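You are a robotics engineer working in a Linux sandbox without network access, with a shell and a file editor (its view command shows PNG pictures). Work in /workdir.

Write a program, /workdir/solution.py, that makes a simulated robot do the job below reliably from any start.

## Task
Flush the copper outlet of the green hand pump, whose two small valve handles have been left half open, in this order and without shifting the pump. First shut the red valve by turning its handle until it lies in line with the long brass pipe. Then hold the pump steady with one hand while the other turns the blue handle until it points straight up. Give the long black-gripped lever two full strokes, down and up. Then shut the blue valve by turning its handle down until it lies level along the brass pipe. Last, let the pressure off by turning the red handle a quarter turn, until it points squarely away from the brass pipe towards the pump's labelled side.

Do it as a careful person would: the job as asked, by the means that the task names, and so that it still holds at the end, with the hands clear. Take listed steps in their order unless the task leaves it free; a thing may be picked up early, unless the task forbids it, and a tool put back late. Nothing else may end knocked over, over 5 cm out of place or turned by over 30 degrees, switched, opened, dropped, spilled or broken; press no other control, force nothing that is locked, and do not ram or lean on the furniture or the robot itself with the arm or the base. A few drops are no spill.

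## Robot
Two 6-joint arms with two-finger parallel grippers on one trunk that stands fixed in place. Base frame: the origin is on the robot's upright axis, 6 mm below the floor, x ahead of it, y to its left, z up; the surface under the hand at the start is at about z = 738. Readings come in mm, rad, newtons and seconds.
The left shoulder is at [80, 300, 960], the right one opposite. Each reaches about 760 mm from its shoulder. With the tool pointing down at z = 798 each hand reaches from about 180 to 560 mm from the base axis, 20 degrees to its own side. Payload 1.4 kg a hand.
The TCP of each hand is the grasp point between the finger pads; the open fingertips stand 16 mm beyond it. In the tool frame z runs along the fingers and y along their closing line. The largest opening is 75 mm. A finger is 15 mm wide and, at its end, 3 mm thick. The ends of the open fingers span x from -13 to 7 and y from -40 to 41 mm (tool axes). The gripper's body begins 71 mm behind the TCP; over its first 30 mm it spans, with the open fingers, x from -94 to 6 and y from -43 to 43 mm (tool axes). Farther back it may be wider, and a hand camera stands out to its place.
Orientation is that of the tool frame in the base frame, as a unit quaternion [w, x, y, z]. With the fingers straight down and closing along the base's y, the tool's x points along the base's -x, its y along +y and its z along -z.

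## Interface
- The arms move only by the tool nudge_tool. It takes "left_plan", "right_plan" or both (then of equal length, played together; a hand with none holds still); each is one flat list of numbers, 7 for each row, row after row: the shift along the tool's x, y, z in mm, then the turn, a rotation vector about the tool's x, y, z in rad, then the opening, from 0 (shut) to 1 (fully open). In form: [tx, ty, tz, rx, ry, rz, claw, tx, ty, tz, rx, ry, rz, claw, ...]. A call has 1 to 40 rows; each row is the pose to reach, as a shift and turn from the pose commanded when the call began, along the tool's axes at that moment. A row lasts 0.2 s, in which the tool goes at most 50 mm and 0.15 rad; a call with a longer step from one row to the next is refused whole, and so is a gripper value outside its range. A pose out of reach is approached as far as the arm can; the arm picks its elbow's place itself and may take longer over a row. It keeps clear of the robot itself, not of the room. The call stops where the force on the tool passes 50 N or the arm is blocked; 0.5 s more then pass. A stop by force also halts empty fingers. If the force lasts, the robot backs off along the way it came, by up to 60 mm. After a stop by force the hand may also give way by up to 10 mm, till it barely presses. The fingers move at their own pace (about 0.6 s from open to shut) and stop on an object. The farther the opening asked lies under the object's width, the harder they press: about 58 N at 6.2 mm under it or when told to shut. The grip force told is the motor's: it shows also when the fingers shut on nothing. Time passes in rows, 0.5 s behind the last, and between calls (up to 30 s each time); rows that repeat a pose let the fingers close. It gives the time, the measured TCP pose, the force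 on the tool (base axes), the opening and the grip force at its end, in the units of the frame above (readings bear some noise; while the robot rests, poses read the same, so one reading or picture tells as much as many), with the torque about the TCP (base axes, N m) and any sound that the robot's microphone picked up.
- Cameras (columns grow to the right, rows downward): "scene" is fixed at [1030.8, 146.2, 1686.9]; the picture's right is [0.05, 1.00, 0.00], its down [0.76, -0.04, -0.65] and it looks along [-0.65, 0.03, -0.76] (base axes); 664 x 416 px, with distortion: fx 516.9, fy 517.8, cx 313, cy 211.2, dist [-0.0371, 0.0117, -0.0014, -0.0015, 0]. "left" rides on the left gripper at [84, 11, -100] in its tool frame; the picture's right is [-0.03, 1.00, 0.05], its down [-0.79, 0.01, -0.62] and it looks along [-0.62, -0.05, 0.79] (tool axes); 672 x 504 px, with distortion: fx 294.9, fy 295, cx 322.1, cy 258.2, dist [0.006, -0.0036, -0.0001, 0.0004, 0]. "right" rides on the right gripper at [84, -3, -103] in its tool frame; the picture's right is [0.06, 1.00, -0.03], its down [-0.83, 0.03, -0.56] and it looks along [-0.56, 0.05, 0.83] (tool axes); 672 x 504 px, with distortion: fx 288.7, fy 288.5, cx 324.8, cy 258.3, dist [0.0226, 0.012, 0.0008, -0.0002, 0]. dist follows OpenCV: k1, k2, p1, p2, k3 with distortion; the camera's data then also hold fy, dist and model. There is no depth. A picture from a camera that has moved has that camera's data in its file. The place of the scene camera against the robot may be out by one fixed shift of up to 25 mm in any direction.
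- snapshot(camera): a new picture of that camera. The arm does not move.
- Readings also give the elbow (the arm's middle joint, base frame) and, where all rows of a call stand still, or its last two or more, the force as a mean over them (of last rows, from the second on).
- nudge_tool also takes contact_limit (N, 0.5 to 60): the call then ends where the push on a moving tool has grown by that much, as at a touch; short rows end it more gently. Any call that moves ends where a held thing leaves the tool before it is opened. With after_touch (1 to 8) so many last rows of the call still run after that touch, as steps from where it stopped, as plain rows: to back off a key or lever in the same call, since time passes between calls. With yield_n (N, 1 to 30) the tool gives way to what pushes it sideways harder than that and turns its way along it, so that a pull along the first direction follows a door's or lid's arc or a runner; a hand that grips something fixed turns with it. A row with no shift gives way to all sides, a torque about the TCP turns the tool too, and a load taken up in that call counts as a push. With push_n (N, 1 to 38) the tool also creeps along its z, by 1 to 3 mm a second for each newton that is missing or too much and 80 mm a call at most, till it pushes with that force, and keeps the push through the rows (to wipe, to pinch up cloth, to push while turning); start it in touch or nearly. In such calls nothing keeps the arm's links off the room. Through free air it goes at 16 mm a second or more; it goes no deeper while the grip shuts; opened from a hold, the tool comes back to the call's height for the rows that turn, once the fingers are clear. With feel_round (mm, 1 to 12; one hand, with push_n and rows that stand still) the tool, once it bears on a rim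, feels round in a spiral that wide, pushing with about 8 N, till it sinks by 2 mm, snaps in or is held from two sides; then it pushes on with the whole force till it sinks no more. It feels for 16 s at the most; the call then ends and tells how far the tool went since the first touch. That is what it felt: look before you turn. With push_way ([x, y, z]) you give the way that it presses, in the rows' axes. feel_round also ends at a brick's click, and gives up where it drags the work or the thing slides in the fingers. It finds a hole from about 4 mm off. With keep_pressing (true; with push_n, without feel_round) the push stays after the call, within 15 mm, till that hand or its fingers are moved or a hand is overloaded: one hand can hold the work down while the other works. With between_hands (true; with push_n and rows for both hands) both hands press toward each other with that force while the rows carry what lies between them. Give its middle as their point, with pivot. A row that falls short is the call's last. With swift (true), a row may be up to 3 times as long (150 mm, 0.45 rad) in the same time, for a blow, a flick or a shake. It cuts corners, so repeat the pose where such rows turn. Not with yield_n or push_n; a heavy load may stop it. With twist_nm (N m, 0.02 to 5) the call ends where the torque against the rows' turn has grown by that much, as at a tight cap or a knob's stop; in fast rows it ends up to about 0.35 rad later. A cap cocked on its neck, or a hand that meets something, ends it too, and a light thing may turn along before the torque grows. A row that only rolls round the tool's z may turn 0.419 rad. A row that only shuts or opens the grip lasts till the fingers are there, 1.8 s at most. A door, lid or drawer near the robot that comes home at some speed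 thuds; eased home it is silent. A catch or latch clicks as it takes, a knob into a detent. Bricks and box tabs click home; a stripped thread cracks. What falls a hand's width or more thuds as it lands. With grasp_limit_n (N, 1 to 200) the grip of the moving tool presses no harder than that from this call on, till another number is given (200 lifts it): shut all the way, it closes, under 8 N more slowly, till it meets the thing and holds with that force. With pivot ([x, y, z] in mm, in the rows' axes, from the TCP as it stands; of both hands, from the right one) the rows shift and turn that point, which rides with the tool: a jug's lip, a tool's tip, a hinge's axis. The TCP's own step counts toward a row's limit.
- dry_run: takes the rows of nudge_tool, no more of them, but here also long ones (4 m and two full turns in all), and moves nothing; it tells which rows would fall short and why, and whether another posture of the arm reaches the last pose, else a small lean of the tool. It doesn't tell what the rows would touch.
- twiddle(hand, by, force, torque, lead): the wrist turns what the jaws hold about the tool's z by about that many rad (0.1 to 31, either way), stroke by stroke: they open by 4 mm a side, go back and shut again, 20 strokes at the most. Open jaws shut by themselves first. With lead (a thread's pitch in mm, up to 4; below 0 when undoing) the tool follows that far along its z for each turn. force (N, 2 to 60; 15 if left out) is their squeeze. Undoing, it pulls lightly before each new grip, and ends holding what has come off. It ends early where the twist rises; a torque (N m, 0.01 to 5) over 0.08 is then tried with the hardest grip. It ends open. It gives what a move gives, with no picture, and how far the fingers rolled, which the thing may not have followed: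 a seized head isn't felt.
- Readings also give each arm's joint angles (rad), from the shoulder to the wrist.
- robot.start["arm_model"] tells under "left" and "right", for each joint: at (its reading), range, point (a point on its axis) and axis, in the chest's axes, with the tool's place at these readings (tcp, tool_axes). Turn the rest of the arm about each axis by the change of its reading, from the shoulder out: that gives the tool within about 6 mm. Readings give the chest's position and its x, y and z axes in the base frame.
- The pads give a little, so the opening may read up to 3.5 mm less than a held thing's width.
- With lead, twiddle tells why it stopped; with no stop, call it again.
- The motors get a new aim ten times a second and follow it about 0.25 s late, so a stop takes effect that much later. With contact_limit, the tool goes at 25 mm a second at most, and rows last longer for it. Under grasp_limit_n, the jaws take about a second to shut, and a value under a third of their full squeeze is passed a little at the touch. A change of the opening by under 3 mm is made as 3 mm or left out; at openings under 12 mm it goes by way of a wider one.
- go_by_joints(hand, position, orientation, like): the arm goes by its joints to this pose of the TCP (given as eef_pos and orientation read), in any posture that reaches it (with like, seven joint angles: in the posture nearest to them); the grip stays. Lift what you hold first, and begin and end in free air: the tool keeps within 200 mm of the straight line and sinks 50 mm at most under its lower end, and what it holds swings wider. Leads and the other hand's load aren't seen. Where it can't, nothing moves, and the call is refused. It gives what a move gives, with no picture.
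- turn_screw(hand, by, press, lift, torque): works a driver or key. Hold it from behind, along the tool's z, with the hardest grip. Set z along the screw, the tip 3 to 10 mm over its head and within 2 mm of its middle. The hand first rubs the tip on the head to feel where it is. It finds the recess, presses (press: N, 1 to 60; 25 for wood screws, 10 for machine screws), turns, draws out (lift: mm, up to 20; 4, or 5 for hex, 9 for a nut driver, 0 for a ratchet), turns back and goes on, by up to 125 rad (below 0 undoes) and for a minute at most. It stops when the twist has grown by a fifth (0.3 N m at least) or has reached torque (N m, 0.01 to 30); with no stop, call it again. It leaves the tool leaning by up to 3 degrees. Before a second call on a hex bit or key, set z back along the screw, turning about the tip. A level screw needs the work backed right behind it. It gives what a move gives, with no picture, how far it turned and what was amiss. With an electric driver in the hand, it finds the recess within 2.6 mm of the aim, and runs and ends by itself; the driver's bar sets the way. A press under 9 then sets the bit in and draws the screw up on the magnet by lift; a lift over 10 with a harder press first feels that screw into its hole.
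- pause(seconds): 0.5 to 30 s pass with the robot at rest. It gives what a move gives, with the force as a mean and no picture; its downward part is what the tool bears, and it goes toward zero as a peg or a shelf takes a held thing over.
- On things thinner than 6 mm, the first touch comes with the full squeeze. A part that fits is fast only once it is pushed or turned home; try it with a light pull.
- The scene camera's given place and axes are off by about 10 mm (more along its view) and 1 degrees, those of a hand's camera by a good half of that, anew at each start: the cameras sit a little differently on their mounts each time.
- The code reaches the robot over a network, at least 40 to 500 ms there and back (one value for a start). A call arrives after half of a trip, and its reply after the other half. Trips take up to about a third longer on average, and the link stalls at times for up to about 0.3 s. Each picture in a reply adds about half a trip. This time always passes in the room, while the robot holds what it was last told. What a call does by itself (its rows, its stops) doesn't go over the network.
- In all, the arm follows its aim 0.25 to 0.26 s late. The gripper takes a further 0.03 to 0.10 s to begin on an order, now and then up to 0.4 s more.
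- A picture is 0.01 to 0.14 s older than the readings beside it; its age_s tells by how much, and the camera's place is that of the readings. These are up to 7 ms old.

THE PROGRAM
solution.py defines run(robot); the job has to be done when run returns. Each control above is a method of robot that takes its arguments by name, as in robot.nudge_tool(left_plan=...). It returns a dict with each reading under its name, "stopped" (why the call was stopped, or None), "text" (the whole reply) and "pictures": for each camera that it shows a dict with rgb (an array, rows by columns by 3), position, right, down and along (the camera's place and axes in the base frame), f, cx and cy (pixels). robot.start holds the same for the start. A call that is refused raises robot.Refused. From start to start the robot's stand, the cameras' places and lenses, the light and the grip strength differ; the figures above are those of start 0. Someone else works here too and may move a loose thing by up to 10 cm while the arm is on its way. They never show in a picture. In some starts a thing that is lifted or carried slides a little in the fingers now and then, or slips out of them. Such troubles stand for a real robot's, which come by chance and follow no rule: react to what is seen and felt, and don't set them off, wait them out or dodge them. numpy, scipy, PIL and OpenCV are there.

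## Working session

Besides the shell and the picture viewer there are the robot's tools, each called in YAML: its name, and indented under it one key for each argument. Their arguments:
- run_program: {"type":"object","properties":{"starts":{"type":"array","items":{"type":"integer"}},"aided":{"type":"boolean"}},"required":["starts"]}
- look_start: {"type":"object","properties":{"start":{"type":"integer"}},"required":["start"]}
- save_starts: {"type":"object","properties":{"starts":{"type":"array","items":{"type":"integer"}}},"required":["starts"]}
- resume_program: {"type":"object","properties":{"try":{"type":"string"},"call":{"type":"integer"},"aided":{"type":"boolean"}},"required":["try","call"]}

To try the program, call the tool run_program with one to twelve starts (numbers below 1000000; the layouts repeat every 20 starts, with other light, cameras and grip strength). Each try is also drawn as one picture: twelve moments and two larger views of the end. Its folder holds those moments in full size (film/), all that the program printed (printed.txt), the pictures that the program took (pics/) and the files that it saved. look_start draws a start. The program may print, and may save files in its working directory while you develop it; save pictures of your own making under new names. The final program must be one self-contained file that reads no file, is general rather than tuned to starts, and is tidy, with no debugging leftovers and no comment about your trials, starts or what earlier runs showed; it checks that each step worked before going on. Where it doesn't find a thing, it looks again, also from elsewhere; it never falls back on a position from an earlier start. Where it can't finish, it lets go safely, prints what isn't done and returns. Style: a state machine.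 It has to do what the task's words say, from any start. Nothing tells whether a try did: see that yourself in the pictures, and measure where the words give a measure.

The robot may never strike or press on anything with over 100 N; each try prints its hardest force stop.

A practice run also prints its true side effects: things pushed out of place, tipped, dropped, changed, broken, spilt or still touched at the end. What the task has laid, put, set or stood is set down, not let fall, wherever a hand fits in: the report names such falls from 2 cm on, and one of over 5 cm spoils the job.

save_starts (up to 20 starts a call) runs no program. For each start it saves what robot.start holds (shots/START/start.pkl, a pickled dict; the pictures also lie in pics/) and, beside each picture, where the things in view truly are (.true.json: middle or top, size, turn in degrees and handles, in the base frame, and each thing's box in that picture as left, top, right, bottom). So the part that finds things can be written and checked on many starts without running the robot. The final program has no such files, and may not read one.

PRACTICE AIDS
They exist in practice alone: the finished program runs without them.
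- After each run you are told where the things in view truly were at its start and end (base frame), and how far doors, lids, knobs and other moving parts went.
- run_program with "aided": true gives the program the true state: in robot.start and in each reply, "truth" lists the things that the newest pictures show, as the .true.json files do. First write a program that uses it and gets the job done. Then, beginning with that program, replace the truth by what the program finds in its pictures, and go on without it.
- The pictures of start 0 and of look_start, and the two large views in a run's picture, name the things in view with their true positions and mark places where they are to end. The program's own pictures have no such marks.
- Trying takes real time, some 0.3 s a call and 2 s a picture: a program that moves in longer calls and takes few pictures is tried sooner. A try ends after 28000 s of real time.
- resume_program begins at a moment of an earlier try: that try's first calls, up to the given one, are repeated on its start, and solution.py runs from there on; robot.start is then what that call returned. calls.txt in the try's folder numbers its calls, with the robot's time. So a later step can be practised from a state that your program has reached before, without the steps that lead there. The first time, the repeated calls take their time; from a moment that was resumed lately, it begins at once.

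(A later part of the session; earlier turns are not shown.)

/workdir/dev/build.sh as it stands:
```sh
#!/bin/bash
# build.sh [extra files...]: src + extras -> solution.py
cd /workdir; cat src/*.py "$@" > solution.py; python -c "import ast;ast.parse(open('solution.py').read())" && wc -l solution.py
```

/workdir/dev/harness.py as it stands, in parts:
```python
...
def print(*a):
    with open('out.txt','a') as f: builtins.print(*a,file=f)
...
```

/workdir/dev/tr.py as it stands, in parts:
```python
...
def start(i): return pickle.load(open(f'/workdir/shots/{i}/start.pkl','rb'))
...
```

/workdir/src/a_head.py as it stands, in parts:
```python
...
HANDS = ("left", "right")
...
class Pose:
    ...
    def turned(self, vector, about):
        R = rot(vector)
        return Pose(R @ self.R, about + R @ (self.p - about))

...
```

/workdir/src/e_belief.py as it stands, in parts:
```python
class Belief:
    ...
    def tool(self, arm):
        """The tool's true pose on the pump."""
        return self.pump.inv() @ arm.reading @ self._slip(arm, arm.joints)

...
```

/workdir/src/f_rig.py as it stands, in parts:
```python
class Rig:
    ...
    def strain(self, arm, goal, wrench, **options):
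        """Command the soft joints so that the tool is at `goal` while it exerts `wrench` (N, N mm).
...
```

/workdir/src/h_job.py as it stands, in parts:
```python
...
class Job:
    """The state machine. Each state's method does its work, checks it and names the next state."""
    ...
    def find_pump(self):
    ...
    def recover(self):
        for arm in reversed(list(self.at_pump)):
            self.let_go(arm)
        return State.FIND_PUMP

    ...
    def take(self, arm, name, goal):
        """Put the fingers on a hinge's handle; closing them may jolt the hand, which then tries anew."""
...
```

resume_program:
  try: "023_start1020"
  call: 270
  aided: true

```text
start 1020: the program ran to its end; ended at 508 s after 41 calls; force stops 0; side effects: none; picture: runs/028_start1020/film.png
truly, at the start (base frame, mm): red release valve middle [568.0, 215.0, 902.0], turned to 45.0 degrees (shut 0.0, open 90.0); green test pump middle [634.0, 200.0, 858.0], turned -85.0 degrees; blue stub valve middle [579.0, 65.0, 927.0], turned to 45.0 degrees (shut 0.0, open 90.0); pump lever middle [672.0, 199.0, 1050.0], turned to -0.0 degrees (shut 0.0, open 36.0); narrow waste elbow middle [461.0, -205.0, 758.0], turned -25.0 degrees; wide waste elbow middle [565.0, -234.0, 761.0], turned -54.0 degrees; cream cleaner flip lid middle [440.0, 515.0, 940.0], turned to -0.0 degrees (shut 0.0, open 150.0); cream cleaner middle [440.0, 515.0, 837.0], turned 37.0 degrees; waste pipe adaptor middle [592.0, -339.0, 760.0], turned -85.0 degrees; brass blanking cap middle [590.0, 166.0, 906.0], turned -85.0 degrees; swept waste bend middle [540.0, -436.0, 761.0], turned -136.0 degrees; pump piston middle [662.0, 304.0, 931.0], slid to 0.0 (shut 0.0, open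 39.0); swept waste tee middle [632.0, -286.0, 761.0], turned -50.0 degrees; large push-fit coupler collet middle [476.0, -531.0, 756.0], slid to -0.0 (shut 0.0, open 1.0); large push-fit coupler collar middle [491.0, -526.0, 756.0], turned to -0.0 degrees (shut 0.0, open 90.0); large push-fit coupler middle [509.0, -519.0, 756.0], turned 18.0 degrees
truly, at the end (base frame, mm): red release valve middle [583.0, 250.0, 902.0], turned to 90.0 degrees (shut 0.0, open 90.0); green test pump middle [648.0, 202.0, 858.0], turned -98.0 degrees; blue stub valve middle [562.0, 84.0, 927.0], turned to 44.5 degrees (shut 0.0, open 90.0); pump lever middle [685.0, 192.0, 1050.0], turned to -0.0 degrees (shut 0.0, open 36.0); brass blanking cap middle [598.0, 180.0, 906.0], turned -98.0 degrees; pump gauge needle middle [610.0, 332.0, 935.0], turned to 0.0 degrees (shut 0.0, open 270.0); pump piston middle [701.0, 296.0, 931.0], slid to 0.0 (shut 0.0, open 39.0); front right small clip lid middle [630.0, 442.0, 780.0], turned to -0.0 degrees (shut 0.0, open 150.0); small clip jaw middle [622.0, 441.0, 774.0], turned to -5.0 degrees (shut -5.0, open 20.0); cream cleaner flip lid middle [440.0, 515.0, 940.0], turned to -0.0 degrees (shut 0.0, open 150.0); cream cleaner middle [440.0, 515.0, 837.0], turned 37.0 degrees; long plastic pipe middle [661.0, 513.0, 772.0], turned -85.0 degrees; pipe clip board middle [686.0, 515.0, 760.0], turned -85.0 degrees; front left small clip lid middle [618.0, 576.0, 780.0], turned to -0.0 degrees (shut 0.0, open 150.0); small clip jaw middle [609.0, 576.0, 774.0], turned to -5.0 degrees (shut -5.0, open 20.0); back left small clip lid middle [655.0, 580.0, 780.0], turned to -0.0 degrees (shut 0.0, open 150.0)
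truly, parts that move: red release valve turns from 0 (shut) to 90 (open) degrees: 45 at the start, 45 to 90 on the way, 90 at the end; blue stub valve turns from 0 (shut) to 90 (open) degrees: 45 at the start, 44.5 to 45 on the way, 44.5 at the end; pump lever turns from 0 (shut) to 36 (open) degrees: -0 at the start, -0 to -0 on the way, -0 at the end; cream cleaner flip lid turns from 0 (shut) to 150 (open) degrees: -0 at the start, -0 to -0 on the way, -0 at the end; pump piston slides from 0 (shut) to 39 (open) mm: 0 at the start, 0 to 0 on the way, 0 at the end; large push-fit coupler collet slides from 0 (shut) to 1 (open) mm: -0 at the start, -0 to -0 on the way, -0 at the end; large push-fit coupler collar turns from 0 (shut) to 90 (open) degrees: -0 at the start, -0 to -0 on the way, -0 at the end; pump gauge needle turns from 0 (shut) to 270 (open) degrees: 0 at the start, 0 to 0 on the way, 0 at the end
```

```bash
cd /workdir && cp dev/solution_v020.py solution.py; for d in runs/028*; do echo $d; grep "CAP\|Trace\|Error\|Trouble" $d/out.txt; done
```

```text
runs/028_start1020
CAP pr [3, 0, -7, 0, 0, 0] F [ 1.  0. -7.] T 0.03 13.3 [0. 0. 0. 0. 0. 0.] [-2.1  1.7 -0.4]
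CAP pr [7, 0, -15, 0, 0, -400] F [  6.  -1. -14.] T -0.03 13.3 [0. 0. 0. 0. 0. 0.] [-1.5  0.1  0.1]
CAP   tw [7, 0, -15, 0, 0, -800] F [ 11.  -1. -12.] T -0.68 13.3 [ 2.  2.  0. 11. -2.  0.] [-7.   0.7  3.5]
CAP pr [4, 0, -15, 0, 0, -400] F [  7.  -1. -11.] T -0.19 12.9 [0. 0. 0. 0. 0. 0.] [-6.1  1.1  3.4]
CAP   tw [4, 0, -15, 0, 0, -800] F [  5.  -3. -12.] T -0.91 13.3 [-1.  0.  0.  4. -1.  0.] [-7.7  1.4  4.5]
CAP pr [10, 0, -15, 0, 0, -400] F [  4.  -1. -12.] T -0.11 13.3 [ 1.  0.  0.  4. -2.  0.] [-11.7   1.9   6.2]
CAP   tw [10, 0, -15, 0, 0, -800] F [  5.  -3. -11.] T -0.60 13.3 [ 2.  1.  0. 12. -4.  0.] [-17.8   3.6  10.1]
CAP pr [9, 0, -20, 0, 0, -400] F [  4.  -2. -17.] T -0.15 13.3 [0. 0. 0. 0. 0. 0.] [-16.6   3.8  10.4]
CAP   tw [9, 0, -20, 0, 0, -800] F [  5.  -2. -14.] T -0.77 13.7 [ 0.  1.  0.  6. -2.  0.] [-19.    5.3  12.4]
CAP pr [0, 0, -15, 0, 0, -400] F [ -8.  -1. -10.] T -0.14 13.3 [0. 0. 0. 0. 0. 0.] [-16.3   5.   11.3]
CAP   tw [0, 0, -15, 0, 0, -800] F [ -4.  -1. -10.] T -1.00 13.7 [0. 0. 0. 0. 0. 0.] [-15.8   5.2  11.3]
CAP   tw [0, 0, -15, 0, 0, -1000] F [ -4.  -3. -11.] T -1.09 13.7 [-3.  0.  0.  1. -2.  0.] [-15.    5.7  11.2]
CAP pr [-5, 0, -15, 0, 0, -400] F [ -7.  -1. -10.] T -0.27 13.7 [0. 0. 0. 0. 0. 0.] [-13.5   5.3  11. ]
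CAP   tw [-5, 0, -15, 0, 0, -800] F [ -8.  -1. -12.] T -0.88 13.7 [-4.  1.  0. -1. -1.  0.] [-11.8   6.    9.8]
CAP pr [7, 0, -15, 0, 0, -400] F [  4.  -1. -10.] T -0.13 13.7 [0. 0. 0. 0. 0. 0.] [-16.7   6.1  10.6]
CAP   tw [7, 0, -15, 0, 0, -800] F [ 2. -2. -9.] T -0.92 13.7 [-1.  0.  0.  2. -1.  0.] [-16.7   6.8  10.8]
```

```bash
cd /workdir; cat > dev/exp11.py <<'EOF'


def where(): return np.array([REC.T['blue stub valve']['pivot'], REC.T['pump lever']['pivot']])
def run(robot):
    robot.start['pictures']={h:robot.snapshot(camera=h)['pictures'][h] for h in HANDS}
    job=Job(robot); job.find_pump(); rig=job.rig; arm=job.left
    hold=job.take(arm,'red',90); s=hold.scale
    def do(tag,P,W):
        w0=where(); e=rig.strain(arm,P,np.array(W,float),opening=0,speed=8); d=where()-w0
        print('CAP',tag,W,'F',e[:3].round(),'T %.2f'%(e[5]/1000),arm.gap,d.ravel().round(),REC.T['green test pump'].get('tilt')); return np.abs(d).max(),-e[5]
    here=lambda:rig.belief.tool(arm)
    def twist():
        for u in (700,1000,1250):
            d,T=do('  tw',here().turned(-Z*0.06,here().p),[0,0,0,0,0,-u])
            if d>1.5: break
        do('  rel',here().turned(Z*0.05,here().p),[0,0,0,0,0,0])
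    twist()
    for way,P in ((-1,0),(1,0),(-1,15),(1,15),(-1,0)):
        G=here()
        if P: do('pr',G,[0,0,-8,0,0,0])
        for F in (3,6,9,12,15,19,23):
            if do('side',G,[0,way*F,-P,0,0,0])[0]>1.5: break
        do('  rel',here(),[0,0,0,0,0,0])
        if P==0 and way<0: twist()
    print('CAP',REC.T['green test pump'])
    job.recover()
EOF
dev/build.sh dev/exp11.py dev/harness.py; tail -3 runs/024_start1020/calls.txt
```

```text
1227 solution.py
199 314.2 s snapshot
200 318.0 s nudge_tool
201 318.3 s snapshot
```

resume_program:
  try: "024_start1020"
  call: 200
  aided: true

```text
start 1020: the program ran to its end; ended at 453 s after 79 calls; force stops 0; side effects: none; picture: runs/029_start1020/film.png
truly, at the start (base frame, mm): red release valve middle [568.0, 215.0, 902.0], turned to 45.0 degrees (shut 0.0, open 90.0); green test pump middle [634.0, 200.0, 858.0], turned -85.0 degrees; blue stub valve middle [579.0, 65.0, 927.0], turned to 45.0 degrees (shut 0.0, open 90.0); pump lever middle [672.0, 199.0, 1050.0], turned to -0.0 degrees (shut 0.0, open 36.0); narrow waste elbow middle [461.0, -205.0, 758.0], turned -25.0 degrees; wide waste elbow middle [565.0, -234.0, 761.0], turned -54.0 degrees; cream cleaner flip lid middle [440.0, 515.0, 940.0], turned to -0.0 degrees (shut 0.0, open 150.0); cream cleaner middle [440.0, 515.0, 837.0], turned 37.0 degrees; waste pipe adaptor middle [592.0, -339.0, 760.0], turned -85.0 degrees; brass blanking cap middle [590.0, 166.0, 906.0], turned -85.0 degrees; swept waste bend middle [540.0, -436.0, 761.0], turned -136.0 degrees; pump piston middle [662.0, 304.0, 931.0], slid to 0.0 (shut 0.0, open 39.0); swept waste tee middle [632.0, -286.0, 761.0], turned -50.0 degrees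; large push-fit coupler collet middle [476.0, -531.0, 756.0], slid to -0.0 (shut 0.0, open 1.0); large push-fit coupler collar middle [491.0, -526.0, 756.0], turned to -0.0 degrees (shut 0.0, open 90.0); large push-fit coupler middle [509.0, -519.0, 756.0], turned 18.0 degrees
truly, at the end (base frame, mm): red release valve middle [560.0, 231.0, 902.0], turned to 90.0 degrees (shut 0.0, open 90.0); green test pump middle [634.0, 200.0, 858.0], turned -85.0 degrees; blue stub valve middle [579.0, 65.0, 927.0], turned to 44.4 degrees (shut 0.0, open 90.0); pump lever middle [673.0, 199.0, 1050.0], turned to -0.0 degrees (shut 0.0, open 36.0); pump gauge needle middle [565.0, 317.0, 935.0], turned to 0.0 degrees (shut 0.0, open 270.0); brass blanking cap middle [590.0, 166.0, 906.0], turned -85.0 degrees; pump piston middle [662.0, 304.0, 931.0], slid to 0.0 (shut 0.0, open 39.0); cream cleaner flip lid middle [440.0, 515.0, 940.0], turned to -0.0 degrees (shut 0.0, open 150.0); small clip jaw middle [622.0, 440.0, 774.0], turned to -5.0 degrees (shut -5.0, open 20.0); front right small clip lid middle [631.0, 441.0, 780.0], turned to -0.0 degrees (shut 0.0, open 150.0); cream cleaner middle [440.0, 515.0, 837.0], turned 37.0 degrees; long plastic pipe middle [661.0, 512.0, 772.0], turned -85.0 degrees; pipe clip board middle [686.0, 514.0, 760.0], turned -85.0 degrees; small clip jaw middle [609.0, 575.0, 774.0], turned to -5.0 degrees (shut -5.0, open 20.0); front left small clip lid middle [618.0, 575.0, 780.0], turned to -0.0 degrees (shut 0.0, open 150.0); narrow waste elbow middle [461.0, -205.0, 758.0], turned -25.0 degrees
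truly, parts that move: red release valve turns from 0 (shut) to 90 (open) degrees: 45 at the start, -0 to 90 on the way, 90 at the end; blue stub valve turns from 0 (shut) to 90 (open) degrees: 45 at the start, 44.4 to 45 on the way, 44.4 at the end; pump lever turns from 0 (shut) to 36 (open) degrees: -0 at the start, -0 to -0 on the way, -0 at the end; cream cleaner flip lid turns from 0 (shut) to 150 (open) degrees: -0 at the start, -0 to -0 on the way, -0 at the end; pump piston slides from 0 (shut) to 39 (open) mm: 0 at the start, 0 to 0 on the way, 0 at the end; large push-fit coupler collet slides from 0 (shut) to 1 (open) mm: -0 at the start, -0 to -0 on the way, -0 at the end; large push-fit coupler collar turns from 0 (shut) to 90 (open) degrees: -0 at the start, -0 to -0 on the way, -0 at the end; large push-fit coupler collar turns from 0 (shut) to 90 (open) degrees: -0 at the start, -0 to -0 on the way, -0 at the end
```

```bash
cd /workdir && cp dev/solution_v020.py solution.py; for d in runs/029*; do echo $d; grep "CAP\|Trace\|Error\|Trouble" $d/out.txt; done
```

```text
runs/029_start1020
CAP   tw [0, 0, 0, 0, 0, -700] F [ 2.  1. -0.] T -1.05 13.3 [0. 0. 0. 0. 0. 0.] 0
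CAP   tw [0, 0, 0, 0, 0, -1000] F [-1.  1. -1.] T -1.41 13.7 [0. 0. 0. 0. 0. 0.] 0
CAP   tw [0, 0, 0, 0, 0, -1250] F [-4.  1. -2.] T -1.57 14.1 [0. 0. 0. 0. 0. 0.] 0
CAP   rel [0, 0, 0, 0, 0, 0] F [-1. -0. -0.] T -0.12 13.3 [0. 0. 0. 0. 0. 0.] 0
CAP side [0, -3, 0, 0, 0, 0] F [-6. -2. -2.] T -0.00 13.3 [0. 0. 0. 0. 0. 0.] 0
CAP side [0, -6, 0, 0, 0, 0] F [-5. -5. -1.] T -0.10 13.3 [0. 0. 0. 0. 0. 0.] 0
CAP side [0, -9, 0, 0, 0, 0] F [-4. -7. -2.] T -0.07 13.3 [0. 0. 0. 0. 0. 0.] 0
CAP side [0, -12, 0, 0, 0, 0] F [ -2. -11.  -1.] T -0.10 13.3 [0. 0. 0. 0. 0. 0.] 0
CAP side [0, -15, 0, 0, 0, 0] F [  0. -14.   1.] T -0.15 13.3 [0. 0. 0. 0. 0. 0.] 0
CAP side [0, -19, 0, 0, 0, 0] F [ -2. -17.  -1.] T -0.17 13.3 [0. 0. 0. 0. 0. 0.] 0
CAP side [0, -23, 0, 0, 0, 0] F [ -3. -21.  -1.] T -0.22 13.3 [0. 0. 0. 0. 0. 0.] 0
CAP   rel [0, 0, 0, 0, 0, 0] F [ 0. -1.  2.] T -0.08 13.3 [0. 0. 0. 0. 0. 0.] 0
CAP   tw [0, 0, 0, 0, 0, -700] F [-3.  2. -2.] T -1.16 13.3 [0. 0. 0. 0. 0. 0.] 0
CAP   tw [0, 0, 0, 0, 0, -1000] F [5. 1. 1.] T -1.43 13.7 [0. 0. 0. 0. 0. 0.] 0
CAP   tw [0, 0, 0, 0, 0, -1250] F [-5.  2. -2.] T -1.58 14.1 [0. 0. 0. 0. 0. 0.] 0
CAP   rel [0, 0, 0, 0, 0, 0] F [-2.  1.  1.] T -0.09 13.3 [0. 0. 0. 0. 0. 0.] 0
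CAP side [0, 3, 0, 0, 0, 0] F [-3.  2.  0.] T 0.04 13.3 [0. 0. 0. 0. 0. 0.] 0
CAP side [0, 6, 0, 0, 0, 0] F [-4.  6. -0.] T -0.08 13.3 [0. 0. 0. 0. 0. 0.] 0
CAP side [0, 9, 0, 0, 0, 0] F [0. 8. 1.] T -0.07 13.3 [0. 0. 0. 0. 0. 0.] 0
CAP side [0, 12, 0, 0, 0, 0] F [-1. 10.  1.] T -0.13 13.3 [0. 0. 0. 0. 0. 0.] 0
CAP side [0, 15, 0, 0, 0, 0] F [-8. 16. -2.] T 0.03 13.3 [0. 0. 0. 0. 0. 0.] 0
CAP side [0, 19, 0, 0, 0, 0] F [ 3. 17.  2.] T -0.05 13.3 [0. 0. 0. 0. 0. 0.] 0
CAP side [0, 23, 0, 0, 0, 0] F [ 2. 20.  1.] T -0.02 13.3 [0. 0. 0. 0. 0. 0.] 0
CAP   rel [0, 0, 0, 0, 0, 0] F [ 3. -0.  1.] T 0.06 13.3 [0. 0. 0. 0. 0. 0.] 0
CAP pr [0, 0, -8, 0, 0, 0] F [-2.  0. -7.] T -0.03 13.3 [0. 0. 0. 0. 0. 0.] 0
CAP side [0, -3, -15, 0, 0, 0] F [ -0.  -1. -14.] T -0.05 13.3 [0. 0. 0. 0. 0. 0.] 0
CAP side [0, -6, -15, 0, 0, 0] F [  3.  -4. -14.] T -0.06 13.3 [0. 0. 0. 0. 0. 0.] 0
CAP side [0, -9, -15, 0, 0, 0] F [  2.  -8. -15.] T -0.08 13.3 [0. 0. 0. 0. 0. 0.] 0
CAP side [0, -12, -15, 0, 0, 0] F [  2. -11. -15.] T -0.08 13.3 [0. 0. 0. 0. 0. 0.] 0
CAP side [0, -15, -15, 0, 0, 0] F [  0. -13. -15.] T -0.08 13.3 [0. 0. 0. 0. 0. 0.] 0
CAP side [0, -19, -15, 0, 0, 0] F [  0. -18. -15.] T -0.13 13.3 [0. 0. 0. 0. 0. 0.] 0
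CAP side [0, -23, -15, 0, 0, 0] F [  2. -21. -15.] T -0.15 12.9 [0. 0. 0. 0. 0. 0.] 0
CAP   rel [0, 0, 0, 0, 0, 0] F [-2. -0. -1.] T -0.07 13.3 [0. 0. 0. 0. 0. 0.] 0
CAP pr [0, 0, -8, 0, 0, 0] F [-3.  1. -9.] T -0.04 13.3 [0. 0. 0. 0. 0. 0.] 0
CAP side [0, 3, -15, 0, 0, 0] F [ -3.   3. -15.] T -0.01 13.3 [0. 0. 0. 0. 0. 0.] 0
CAP side [0, 6, -15, 0, 0, 0] F [ -2.   5. -14.] T -0.03 13.3 [0. 0. 0. 0. 0. 0.] 0
CAP side [0, 9, -15, 0, 0, 0] F [  6.   7. -12.] T 0.09 13.3 [0. 0. 0. 0. 0. 0.] 0
CAP side [0, 12, -15, 0, 0, 0] F [  1.  10. -14.] T 0.02 13.3 [0. 0. 0. 0. 0. 0.] 0
CAP side [0, 15, -15, 0, 0, 0] F [ -0.  14. -14.] T 0.05 13.3 [0. 0. 0. 0. 0. 0.] 0
CAP side [0, 19, -15, 0, 0, 0] F [ -1.  17. -15.] T 0.03 13.3 [0. 0. 0. 0. 0. 0.] 0
CAP side [0, 23, -15, 0, 0, 0] F [  2.  20. -14.] T 0.09 13.3 [0. 0. 0. 0. 0. 0.] 0
CAP   rel [0, 0, 0, 0, 0, 0] F [-1.  1.  0.] T 0.05 13.3 [0. 0. 0. 0. 0. 0.] 0
CAP side [0, -3, 0, 0, 0, 0] F [-2. -1.  1.] T -0.03 13.3 [0. 0. 0. 0. 0. 0.] 0
CAP side [0, -6, 0, 0, 0, 0] F [-0. -5.  0.] T -0.11 13.3 [0. 0. 0. 0. 0. 0.] 0
CAP side [0, -9, 0, 0, 0, 0] F [ 1. -8. -0.] T -0.05 13.3 [0. 0. 0. 0. 0. 0.] 0
CAP side [0, -12, 0, 0, 0, 0] F [  5. -11.   1.] T -0.14 13.3 [0. 0. 0. 0. 0. 0.] 0
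CAP side [0, -15, 0, 0, 0, 0] F [  4. -15.   1.] T -0.03 13.3 [0. 0. 0. 0. 0. 0.] 0
CAP side [0, -19, 0, 0, 0, 0] F [ -4. -17.  -1.] T -0.06 13.3 [0. 0. 0. 0. 0. 0.] 0
CAP side [0, -23, 0, 0, 0, 0] F [ -4. -19.  -2.] T -0.25 13.3 [0. 0. 0. 0. 0. 0.] 0
CAP   rel [0, 0, 0, 0, 0, 0] F [ 3. -1.  2.] T -0.07 13.3 [0. 0. 0. 0. 0. 0.] 0
CAP   tw [0, 0, 0, 0, 0, -700] F [1. 2. 0.] T -1.12 13.3 [0. 0. 0. 0. 0. 0.] 0
CAP   tw [0, 0, 0, 0, 0, -1000] F [ 1.  1. -0.] T -1.49 13.7 [0. 0. 0. 0. 0. 0.] 0
CAP   tw [0, 0, 0, 0, 0, -1250] F [-3.  3. -0.] T -1.59 14.1 [0. 0. 0. 0. 0. 0.] 0
CAP   rel [0, 0, 0, 0, 0, 0] F [-2. -0. -0.] T -0.16 13.3 [0. 0. 0. 0. 0. 0.] 0
CAP {'name': 'green test pump', 'centre': [634.0, 200.0, 858.0], 'size': [348.0, 166.0, 241.0], 'yaw': -85.0, 'tilt': 0, 'foot_top_z': [738.0, 979.0]}
```

```bash
cd /workdir && cmp solution.py dev/solution_v020.py && echo same && wc -l solution.py
```

```text
same
1141 solution.py
```

```bash
cd /workdir && sed -n 1,420p solution.py
```

```text
"""Flush the copper outlet of the green hand pump.

The hand cameras find the pump by fitting a model of its shape to their pictures; every such look
also tells how far the hands truly are from where they are read. A state machine (Job) then works
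the two valves and the lever in the given order. It drives each handle until its stop is felt and
checks the handle's angle in a picture before it goes on.

Lengths are in mm, forces in N and torques in N mm.
"""

from contextlib import suppress
from enum import Enum

import cv2
import numpy as np
from scipy.spatial import ConvexHull
from scipy.spatial.transform import Rotation

X, Y, Z = np.eye(3)
HANDS = ("left", "right")


class Trouble(Exception):
    """A step could not be done; the text says why."""


# ---------------------------------------------------------------- geometry

def unit(v):
    return v / np.linalg.norm(v, axis=-1, keepdims=True)


def rot(vector):
    return Rotation.from_rotvec(vector).as_matrix()


def rotvec(matrix):
    return Rotation.from_matrix(matrix).as_rotvec()


class Pose:
    """A rigid frame: axes R (as columns) and origin p."""

    def __init__(self, R=None, p=(0, 0, 0)):
        self.R = np.eye(3) if R is None else R
        self.p = np.array(p, float)

    def __matmul__(self, other):
        return Pose(self.R @ other.R, self(other.p))

    def __call__(self, points):
        return np.asarray(points, float) @ self.R.T + self.p

    def inv(self):
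        return Pose(self.R.T, -self.p @ self.R)

    def shifted(self, shift):
        return Pose(self.R, self.p + shift)

    def turned(self, vector, about):
        R = rot(vector)
        return Pose(R @ self.R, about + R @ (self.p - about))

    def way_to(self, other):
        """The shift and the turn (six numbers) that lead to `other`."""
        return np.concatenate([other.p - self.p, rotvec(other.R @ self.R.T)])

    def moved(self, way):
        return Pose(rot(way[3:]) @ self.R, self.p + way[:3])


def tool_axes(yaw, pitch, roll=0.0):
    """Axes of a tool that points `yaw` degrees to the left and `pitch` degrees below level."""
    yaw, pitch, roll = np.radians([yaw, pitch, roll])
    return rot(Z * yaw) @ rot(Y * (np.pi / 2 + pitch)) @ rot(Z * roll)


def behind(pose, distance):
    """The tool's pose drawn back along its fingers."""
    return pose.shifted(-distance * pose.R[:, 2])


class Solid:
    """A convex body of one material; `joint` names the hinge that it turns with."""

    def __init__(self, corners, material, joint=None):
        self.corners, self.material, self.joint = np.array(corners, float), material, joint
        hull = ConvexHull(self.corners)
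        self.planes = np.unique(hull.equations.round(6), axis=0)
        edges = []
        for face, neighbours in enumerate(hull.neighbors):
            for k, other in enumerate(neighbours):
                normals = hull.equations[[face, other], :3]
                if face < other and normals[0] @ normals[1] < 0.9999:
                    a, b = self.corners[np.delete(hull.simplices[face], k)]
                    count = int(np.ceil(np.linalg.norm(b - a) / (1.5 if joint else 3.0)))
                    edges += [[a + (b - a) * (i + 0.5) / count, (b - a) / count, *normals]
                              for i in range(count)]
        self.edges = np.array(edges)    # per piece of edge: middle, length vector, both face normals
        self.middle = self.corners.mean(0)
        self.radius = np.linalg.norm(self.corners - self.middle, axis=1).max()

    def outline(self, eye):
        """The pieces of edge that form the body's outline as seen from `eye`."""
        facing = np.einsum("nk,nfk->nf", eye - self.edges[:, 0], self.edges[:, 2:])
        return self.edges[facing[:, 0] * facing[:, 1] < 0]

    def hit(self, eye, rays):
        """How far each unit ray from `eye` goes until it meets the body (inf for a miss)."""
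        depth = np.full(len(rays), np.inf)
        to_middle = self.middle - eye
        near = to_middle @ to_middle - (rays @ to_middle) ** 2 < self.radius ** 2
        slope = rays[near] @ self.planes[:, :3].T + 1e-12
        reach = -(self.planes[:, :3] @ eye + self.planes[:, 3]) / slope
        enter = np.where(slope < 0, reach, 0).max(1, initial=0)
        leave = np.where(slope > 0, reach, np.inf).min(1, initial=np.inf)
        depth[near] = np.where(enter < leave, enter, np.inf)
        return depth


def box(xs, ys, zs):
    return [(x, y, z) for x in xs for y in ys for z in zs]


def rod(a, b, radius, sides=20):
    a, b = np.array(a, float), np.array(b, float)
    u = unit(np.cross(b - a, Z if abs(unit(b - a)[2]) < 0.5 else X))
    v = np.cross(unit(b - a), u)
    turns = np.arange(sides) * 2 * np.pi / sides
    ring = radius * (np.outer(np.cos(turns), u) + np.outer(np.sin(turns), v))
    return np.vstack([a + ring, b + ring])


def tub(half_x, half_y, radius, bottom, top):
    return np.vstack([rod((x, y, bottom), (x, y, top), radius)
                      for x in (radius - half_x, half_x - radius)
                      for y in (radius - half_y, half_y - radius)])


# ---------------------------------------------------------------- the pump's shape
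# Model frame: origin under the tank's middle, -x out of the labelled side, y along the brass
# pipe towards the gauge, z up. Lengths are proportions; the real size is measured.

class Hinge:
    """A turning part. Its angle is in degrees; at 0 it points along -y."""

    def __init__(self, pivot, axis, travel):
        self.pivot, self.axis, self.travel = np.array(pivot, float), axis, travel

    def at(self, angle):
        return Pose().turned(self.axis * np.radians(angle), self.pivot)


HINGES = {"red": Hinge((-48, 40, 171), -Z, 90.0),
          "blue": Hinge((-71, -110, 173), -X, 90.0),
          "lever": Hinge((40, 160, 205), -X, 36.0)}

GAUGE = Solid(rod((-61, 128, 205), (-36, 128, 205), 25, 48), "steel")
PUMP = [
    Solid(np.vstack([tub(75, 171.5, 25, 4, 5), tub(79, 176, 29, 118, 119)]), "green"),
    Solid(tub(82, 179.5, 32, 118.5, 122.5), "green"),
    Solid(box((-83.3, -82), (-85.4, 85.4), (33.6, 78)), "white"),
    Solid(box((-83.3, -82), (-85, 85), (78, 95)), "black"),
    Solid(rod((-48, -150, 146), (-48, 128, 146), 7.5), "brass"),
    *[Solid(box((-48 - h, -48 + h), (y - h, y + h), (146 - h, 146 + h)), "brass")
      for y, h in ((128, 11), (40, 11), (-30, 11), (-70, 10), (-110, 11))],
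    Solid(rod((-48, -70, 146), (0, -70, 146), 8.5), "brass"),
    Solid(rod((-48, 105, 146), (40, 105, 146), 7.5), "brass"),
    Solid(rod((-48, -30, 157), (-48, -30, 167), 12), "brass"),
    Solid(rod((-48, -30, 167), (-48, -30, 182.5), 15.3), "brass"),
    Solid(rod((-48, 40, 115), (-48, 40, 135), 3.2), "copper"),
    Solid(rod((-48, -110, 157), (-48, -110, 187), 11), "steel"),
    Solid(rod((-48, -110, 187), (-48, -110, 196), 11.8), "brass"),
    Solid(rod((-48, -110, 196), (-48, -110, 250), 6.8), "copper"),
    Solid(box((-58, -38), (-164, -150), (123, 157)), "steel"),
    Solid(rod((-48, 128, 157), (-48, 128, 181), 7.5), "brass"),
    GAUGE,
    *[Solid(rod((x, y, 122.5), (x, y, 126.3), 4.1, 10), "steel")
      for x, y in ((-65.5, 158), (-70, 80), (-66, -153), (66, -153), (70, 80))],
    Solid(rod((40, 105, 123), (40, 105, 176), 14), "brass"),
    Solid(box((30, 50), (150, 170), (123, 215)), "steel"),
    Solid(box((-54, -42), (-5, 25), (168, 173.5)), "red", "red"),
    Solid(box((-54, -42), (25, 46), (169.5, 171.5)), "steel", "red"),
    Solid(box((-73.7, -68.5), (-169, -125.5), (167, 179)), "blue", "blue"),
    Solid(box((-71.2, -69.5), (-125.5, -104), (167, 179)), "steel", "blue"),
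    Solid(box((37.5, 42.5), (-40, 160), (195.5, 214.5)), "steel", "lever"),
    Solid(rod((40, -40, 205), (40, -150, 205), 11.8), "black", "lever"),
    Solid(rod((40, -37, 205), (40, -42, 205), 14.5), "black", "lever"),
]


def part_poses(angles):
    """The pose of each of the pump's solids with the hinges at these angles."""
    poses = {name: hinge.at(angles[name]) for name, hinge in HINGES.items()}
    return [poses.get(solid.joint, Pose()) for solid in PUMP]


# ---------------------------------------------------------------- seeing the pump

MATERIALS = ("green", "brass", "copper", "red", "blue", "white", "steel", "black")
HUES = {"green": (172, 38, 0.06), "brass": (50, 17, 0.25), "copper": (32, 15, 0.25),
        "red": (7, 18, 0.2), "blue": (223, 20, 0.22)}     # hue, its width, least saturation


def ramp(value, low, high):
    return np.clip((value - low) / (high - low), 0, 1)


def spread(shift, turn):
    """The covariance of a pose that is unsure by `shift` mm and `turn` degrees."""
    return np.diag(np.repeat([shift, np.radians(turn)], 3) ** 2)


def sample(image, pixels):
    """Bilinear values of `image` at an array of (column, row) pairs."""
    flat = pixels.reshape(-1, 2).astype(np.float32)
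    padded = np.resize(flat, (-(-len(flat) // 1024), 1024, 2))
    values = cv2.remap(image, padded, None, cv2.INTER_LINEAR)
    return values.reshape(-1, *image.shape[2:])[:len(flat)].reshape(*pixels.shape[:-1], *image.shape[2:])


def hand_parts(gap):
    """The corners of the fingers and of the gripper's body, in the tool frame."""
    fingers = []
    for side in (-1, 1):
        pad, tip, root = (side * (gap / 2 + t) for t in (0, 3, 22))
        fingers.append(box((-8, 6), (pad, tip), (16,)) + box((-85, 6), (pad, root), (-58, -71)))
    return fingers + [box((-94, 6), (-45, 45), (-103, -66))]


WRIST_PARTS = [box((-100, -10), (-32, 32), (-230, -103)), box((-10, 125), (-22, 22), (-160, -105))]
CAMERA_PLACE = np.array([84.0, 0.0, -100.0])
CLEAR_VIEW = np.array([-0.37, 0.0, 0.93])       # from the camera past the fingertips


class Picture:
    """One camera picture, with how much each pixel looks like each of the pump's materials."""

    def __init__(self, data):
        self.rgb = np.asarray(data["rgb"])
        self.focal = np.array([data["f"], data.get("fy", data["f"])])
        self.centre = np.array([data["cx"], data["cy"]])
        self.dist = np.array(data.get("dist", np.zeros(5)), float)
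        axes = np.array([data["right"], data["down"], data["along"]]).T
        self.pose = Pose(Rotation.from_matrix(axes).as_matrix(), data["position"])
        self.free = np.zeros(self.rgb.shape[:2], np.float32)
        self.free[3:-3, 3:-3] = 1
        self.smooth = cv2.GaussianBlur(self.rgb.astype(np.float32), (0, 0), 0.6)
        self.looks = self._classify()

    def _classify(self):
        log = np.log(self.smooth + 10)
        light = log.mean(2)
        tint = log - light[..., None]
        usable = tint[(light > np.median(light)) & (self.rgb.max(2) < 250)]
        cast = np.zeros(3, np.float32)
        for width in (0.3, 0.15, 0.1):
            greys = usable[np.linalg.norm(usable - cast, axis=1) < width]
            cast = np.median(greys, axis=0) if len(greys) > 200 else cast
        r, g, b = np.moveaxis(tint - cast, 2, 0)
        u, v = r - (g + b) / 2, (g - b) * 0.866
        hue, saturation = np.degrees(np.arctan2(v, u)), np.hypot(u, v)
        looks = {name: np.exp(-0.5 * (((hue - middle + 180) % 360 - 180) / width) ** 4)
                 * ramp(saturation, 0.5 * least, 1.7 * least)
                 for name, (middle, width, least) in HUES.items()}
        grey = ramp(-saturation, -0.5, -0.25)
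        light = light - np.percentile(light, 85)
        looks["white"] = grey * ramp(light, -1.7, -0.9)
        looks["steel"] = grey * ramp(light, -1.8, -1.0)
        looks["black"] = grey * ramp(-light, 0.6, 1.1)
        return np.stack([looks[name] for name in MATERIALS]).astype(np.float32)

    def project(self, points):
        """Pixels of points given in the camera's frame."""
        xy = np.clip(points[..., :2] / np.maximum(points[..., 2:], 1.0), -2, 2)
        x, y = xy[..., 0], xy[..., 1]
        k1, k2, p1, p2, k3 = self.dist
        r2 = x * x + y * y
        lens = np.minimum(r2, 2.5)
        gain = 1 + lens * (k1 + lens * (k2 + lens * k3))
        bent = np.stack([x * gain + 2 * p1 * x * y + p2 * (r2 + 2 * x * x),
                         y * gain + p1 * (r2 + 2 * y * y) + 2 * p2 * x * y], -1)
        return bent * self.focal + self.centre

    def hide(self, points):
        """Leave out the part of the picture that a convex body (camera frame) covers."""
        if points[:, 2].max() > 0:
            hull = cv2.convexHull(self.project(points).astype(np.int32))
            cv2.fillConvexPoly(self.free, hull, 0)
            cv2.polylines(self.free, [hull], True, 0, 16)

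    def look(self, materials, pixels):
        """How much the pixels of each row look like that row's material."""
        height, width = self.free.shape
        inside = np.clip(pixels, 0, (width - 1, height - 1))
        inside[..., 1] += (materials * height).reshape(-1, *[1] * (pixels.ndim - 2))
        return sample(self.looks.reshape(-1, width), inside)


class Outline:
    """The borders between materials that a camera at `camera` (model frame) should see."""

    def __init__(self, picture, camera, angles, only=None):
        poses = part_poses(angles)
        points, spans, sides, owners = [], [], [], []
        for index, (solid, pose) in enumerate(zip(PUMP, poses)):
            if only and solid.joint != only:
                continue
            eye = pose.inv()(camera.p)
            edges = solid.outline(eye)
            side = unit(np.cross(edges[:, 1], edges[:, 0] - eye))
            side *= np.sign(((edges[:, 0] - solid.middle) * side).sum(1))[:, None]
            points.append(pose(edges[:, 0]))
            spans.append(edges[:, 1] @ pose.R.T)
            sides.append(side @ pose.R.T)
            owners.append(np.full(len(edges), index))
        points, spans, sides, owners = map(np.concatenate, (points, spans, sides, owners))
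        step = sides * np.linalg.norm(points - camera.p, axis=1)[:, None] / picture.focal[0]
        rays = unit(np.vstack([points + k * step for k in (-1.5, -0.2, 0.5, 2.5)]) - camera.p)
        depths = np.array([s.hit(p.inv()(camera.p), rays @ p.R) for s, p in zip(PUMP, poses)])
        first = np.where(np.isfinite(depths.min(0)), depths.argmin(0), -1).reshape(4, -1)
        material = np.array([MATERIALS.index(s.material) for s in PUMP] + [-1])[first]
        to_camera = camera.inv()
        pixels = picture.project(to_camera(points))
        keep = ((first[1] == owners) & (material[0] == material[1]) & (material[2] != material[1])
                & (material[3] != material[1]) & (sample(picture.free, pixels) > 0.99))
        self.points, self.owners, self.pixels = points[keep], owners[keep], pixels[keep]
        self.inner, self.outer = material[1, keep], material[3, keep]
        self.joints = np.array([s.joint or "" for s in PUMP])[self.owners]
        along = picture.project(to_camera(self.points + spans[keep])) - self.pixels
        outward = picture.project(to_camera(self.points + step[keep])) - self.pixels
        self.weights = np.minimum(np.linalg.norm(along, axis=1) / 3, 1)
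        self.normals = unit(along[:, ::-1] * (1, -1) + 1e-9)
        self.normals *= np.sign((self.normals * outward).sum(1))[:, None]
        self.slack = 0.5 * picture.focal[0] / to_camera(self.points)[:, 2:]     # the model's error in pixels

    def search(self, picture, reach):
        """For each border point, the evidence of such a border at offsets along its normal."""
        offsets = np.arange(-reach - 2, reach + 2.01, 0.5)
        pixels = self.pixels[:, None] + offsets[:, None] * self.normals[:, None]
        colours = sample(picture.smooth, pixels)
        own = picture.look(self.inner, pixels)
        other = picture.look(np.maximum(self.outer, 0), pixels)
        change = colours[:, 5:-3] - colours[:, 3:-5] + 0.5 * (colours[:, 6:-2] - colours[:, 2:-6])
        brighter = change.mean(2)
        tinted = np.linalg.norm(change - brighter[..., None], axis=2)
        contrast = np.hypot(brighter, 1.5 * tinted)
        known = (self.outer >= 0)[:, None]
        coloured = (self.inner < len(HUES))[:, None]
        fitting = own[:, :-8] * np.where(known, 0.25 + 0.75 * other[:, 8:], 1)
        fitting *= np.where(coloured, 1 - 0.9 * own[:, 8:], 1)
        fitting *= np.where((self.inner == MATERIALS.index("white"))[:, None], brighter < 0, 1)
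        fitting *= np.where((self.inner == MATERIALS.index("black"))[:, None], brighter > 0, 1)
        before, here, after = contrast[:, :-2], contrast[:, 1:-1], contrast[:, 2:]
        peak = (here > before) & (here >= after) & (sample(picture.free, pixels[:, 5:-5]) > 0.99)
        fine = 0.25 * (after - before) / np.maximum(2 * here - before - after, 1e-6)
        faint = 0.15 * (colours[:, 5:-5].mean(2) + 15)
        evidence = peak * fitting[:, 1:-1] * here ** 2 / (here ** 2 + faint ** 2)
        return offsets[5:-5] + np.clip(fine, -0.25, 0.25), evidence


class Sighting:
    """The camera's pose in the model frame and the hinges' angles, fitted to one picture."""

    def __init__(self, picture, camera, angles):
        self.picture, self.camera, self.angles = picture, camera, dict(angles)
        self.match, self.support, self.doubt = 0.0, 0.0, None

    def refine(self, blurs=(8, 5, 3, 2, 1.2, 0.8)):
        for blur in blurs:
            outline = Outline(self.picture, self.camera, self.angles)
            if len(outline.points) < 30:
                self.match = self.support = 0.0
                break
            offsets, evidence = outline.search(self.picture, np.ceil(2.5 * blur + 2))
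            self._settle(outline, offsets, evidence, blur)
        return self

    def _settle(self, outline, offsets, evidence, blur):
        """Move the camera and the hinges until the outline lies on the borders found."""
        picture, points, normals = self.picture, outline.points.copy(), outline.normals
        damping = np.diag([0.02] * 3 + [1500] * 3 + [100] * 3) * blur ** 2 / 4
        for _ in range(8):
            local = self.camera.inv()(points)
            pixels = picture.project(local)
            errors = offsets - ((pixels - outline.pixels) * normals).sum(1)[:, None]
            shares = evidence * np.exp(-0.5 * (errors / np.hypot(blur, outline.slack)) ** 2)
            total = shares.sum(1)
            error = (shares * errors).sum(1) / (total + 1e-9)
            weight = outline.weights * total / (total + 0.15)
            slope = np.stack([((picture.project(local + 0.1 * axis) - pixels) * normals).sum(1) * 10
                              for axis in (X, Y, Z)], 1) @ self.camera.R.T
            turning = [(outline.joints == name) * (np.cross(h.axis, points - h.pivot) * slope).sum(1)
                       for name, h in HINGES.items()]
            jacobian = np.column_stack([-slope, np.cross(slope, points - self.camera.p), *turning])
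            normal = jacobian.T @ (weight[:, None] * jacobian)
            step = np.linalg.solve(normal + damping, jacobian.T @ (weight * error))
            self.camera = self.camera.moved(step[:6])
            for (name, hinge), turn in zip(HINGES.items(), np.degrees(step[6:])):
                self.angles[name] += turn
                points[outline.joints == name] = hinge.at(turn)(points[outline.joints == name])
        fixed = outline.joints == ""
        found, whole = ((jacobian[:, :6].T * w * fixed) @ jacobian[:, :6] for w in (weight, outline.weights))
        by_direction = np.linalg.eigvals(np.linalg.solve(whole[:3, :3] + damping[:3, :3], found[:3, :3])).real
        self.support = weight[fixed].sum()
        self.match = (self.support / max(outline.weights[fixed].sum(), 1) + by_direction.min()) / 2
        self.doubt = 9 * np.linalg.inv(found + damping[:6, :6]) + spread(0.6, 0.15)

    def measure(self, name):
        """A hinge's angle, searched over its whole travel; None if its handle isn't plain to see."""
        results = [(0.0, 0.0, 1e3)]
        for angle in np.linspace(-0.1, 1.1, 109) * HINGES[name].travel:
            outline = Outline(self.picture, self.camera, {**self.angles, name: angle}, only=name)
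            weights = outline.weights * (np.linalg.norm(outline.points - HINGES[name].pivot, axis=1) > 17)
            if weights.sum() > 8:
                offsets, evidence = outline.search(self.picture, 4)
                found = (evidence * np.exp(-0.5 * (offsets / np.hypot(1, outline.slack)) ** 2)).sum(1)
                results.append((angle, weights @ (found / (found + 0.15)), weights.sum()))
        angle, found, whole = max(results, key=lambda r: r[1] - 0.25 * r[2])
        return angle if len(results) > 55 and found > max(6, 0.38 * whole) else None
```

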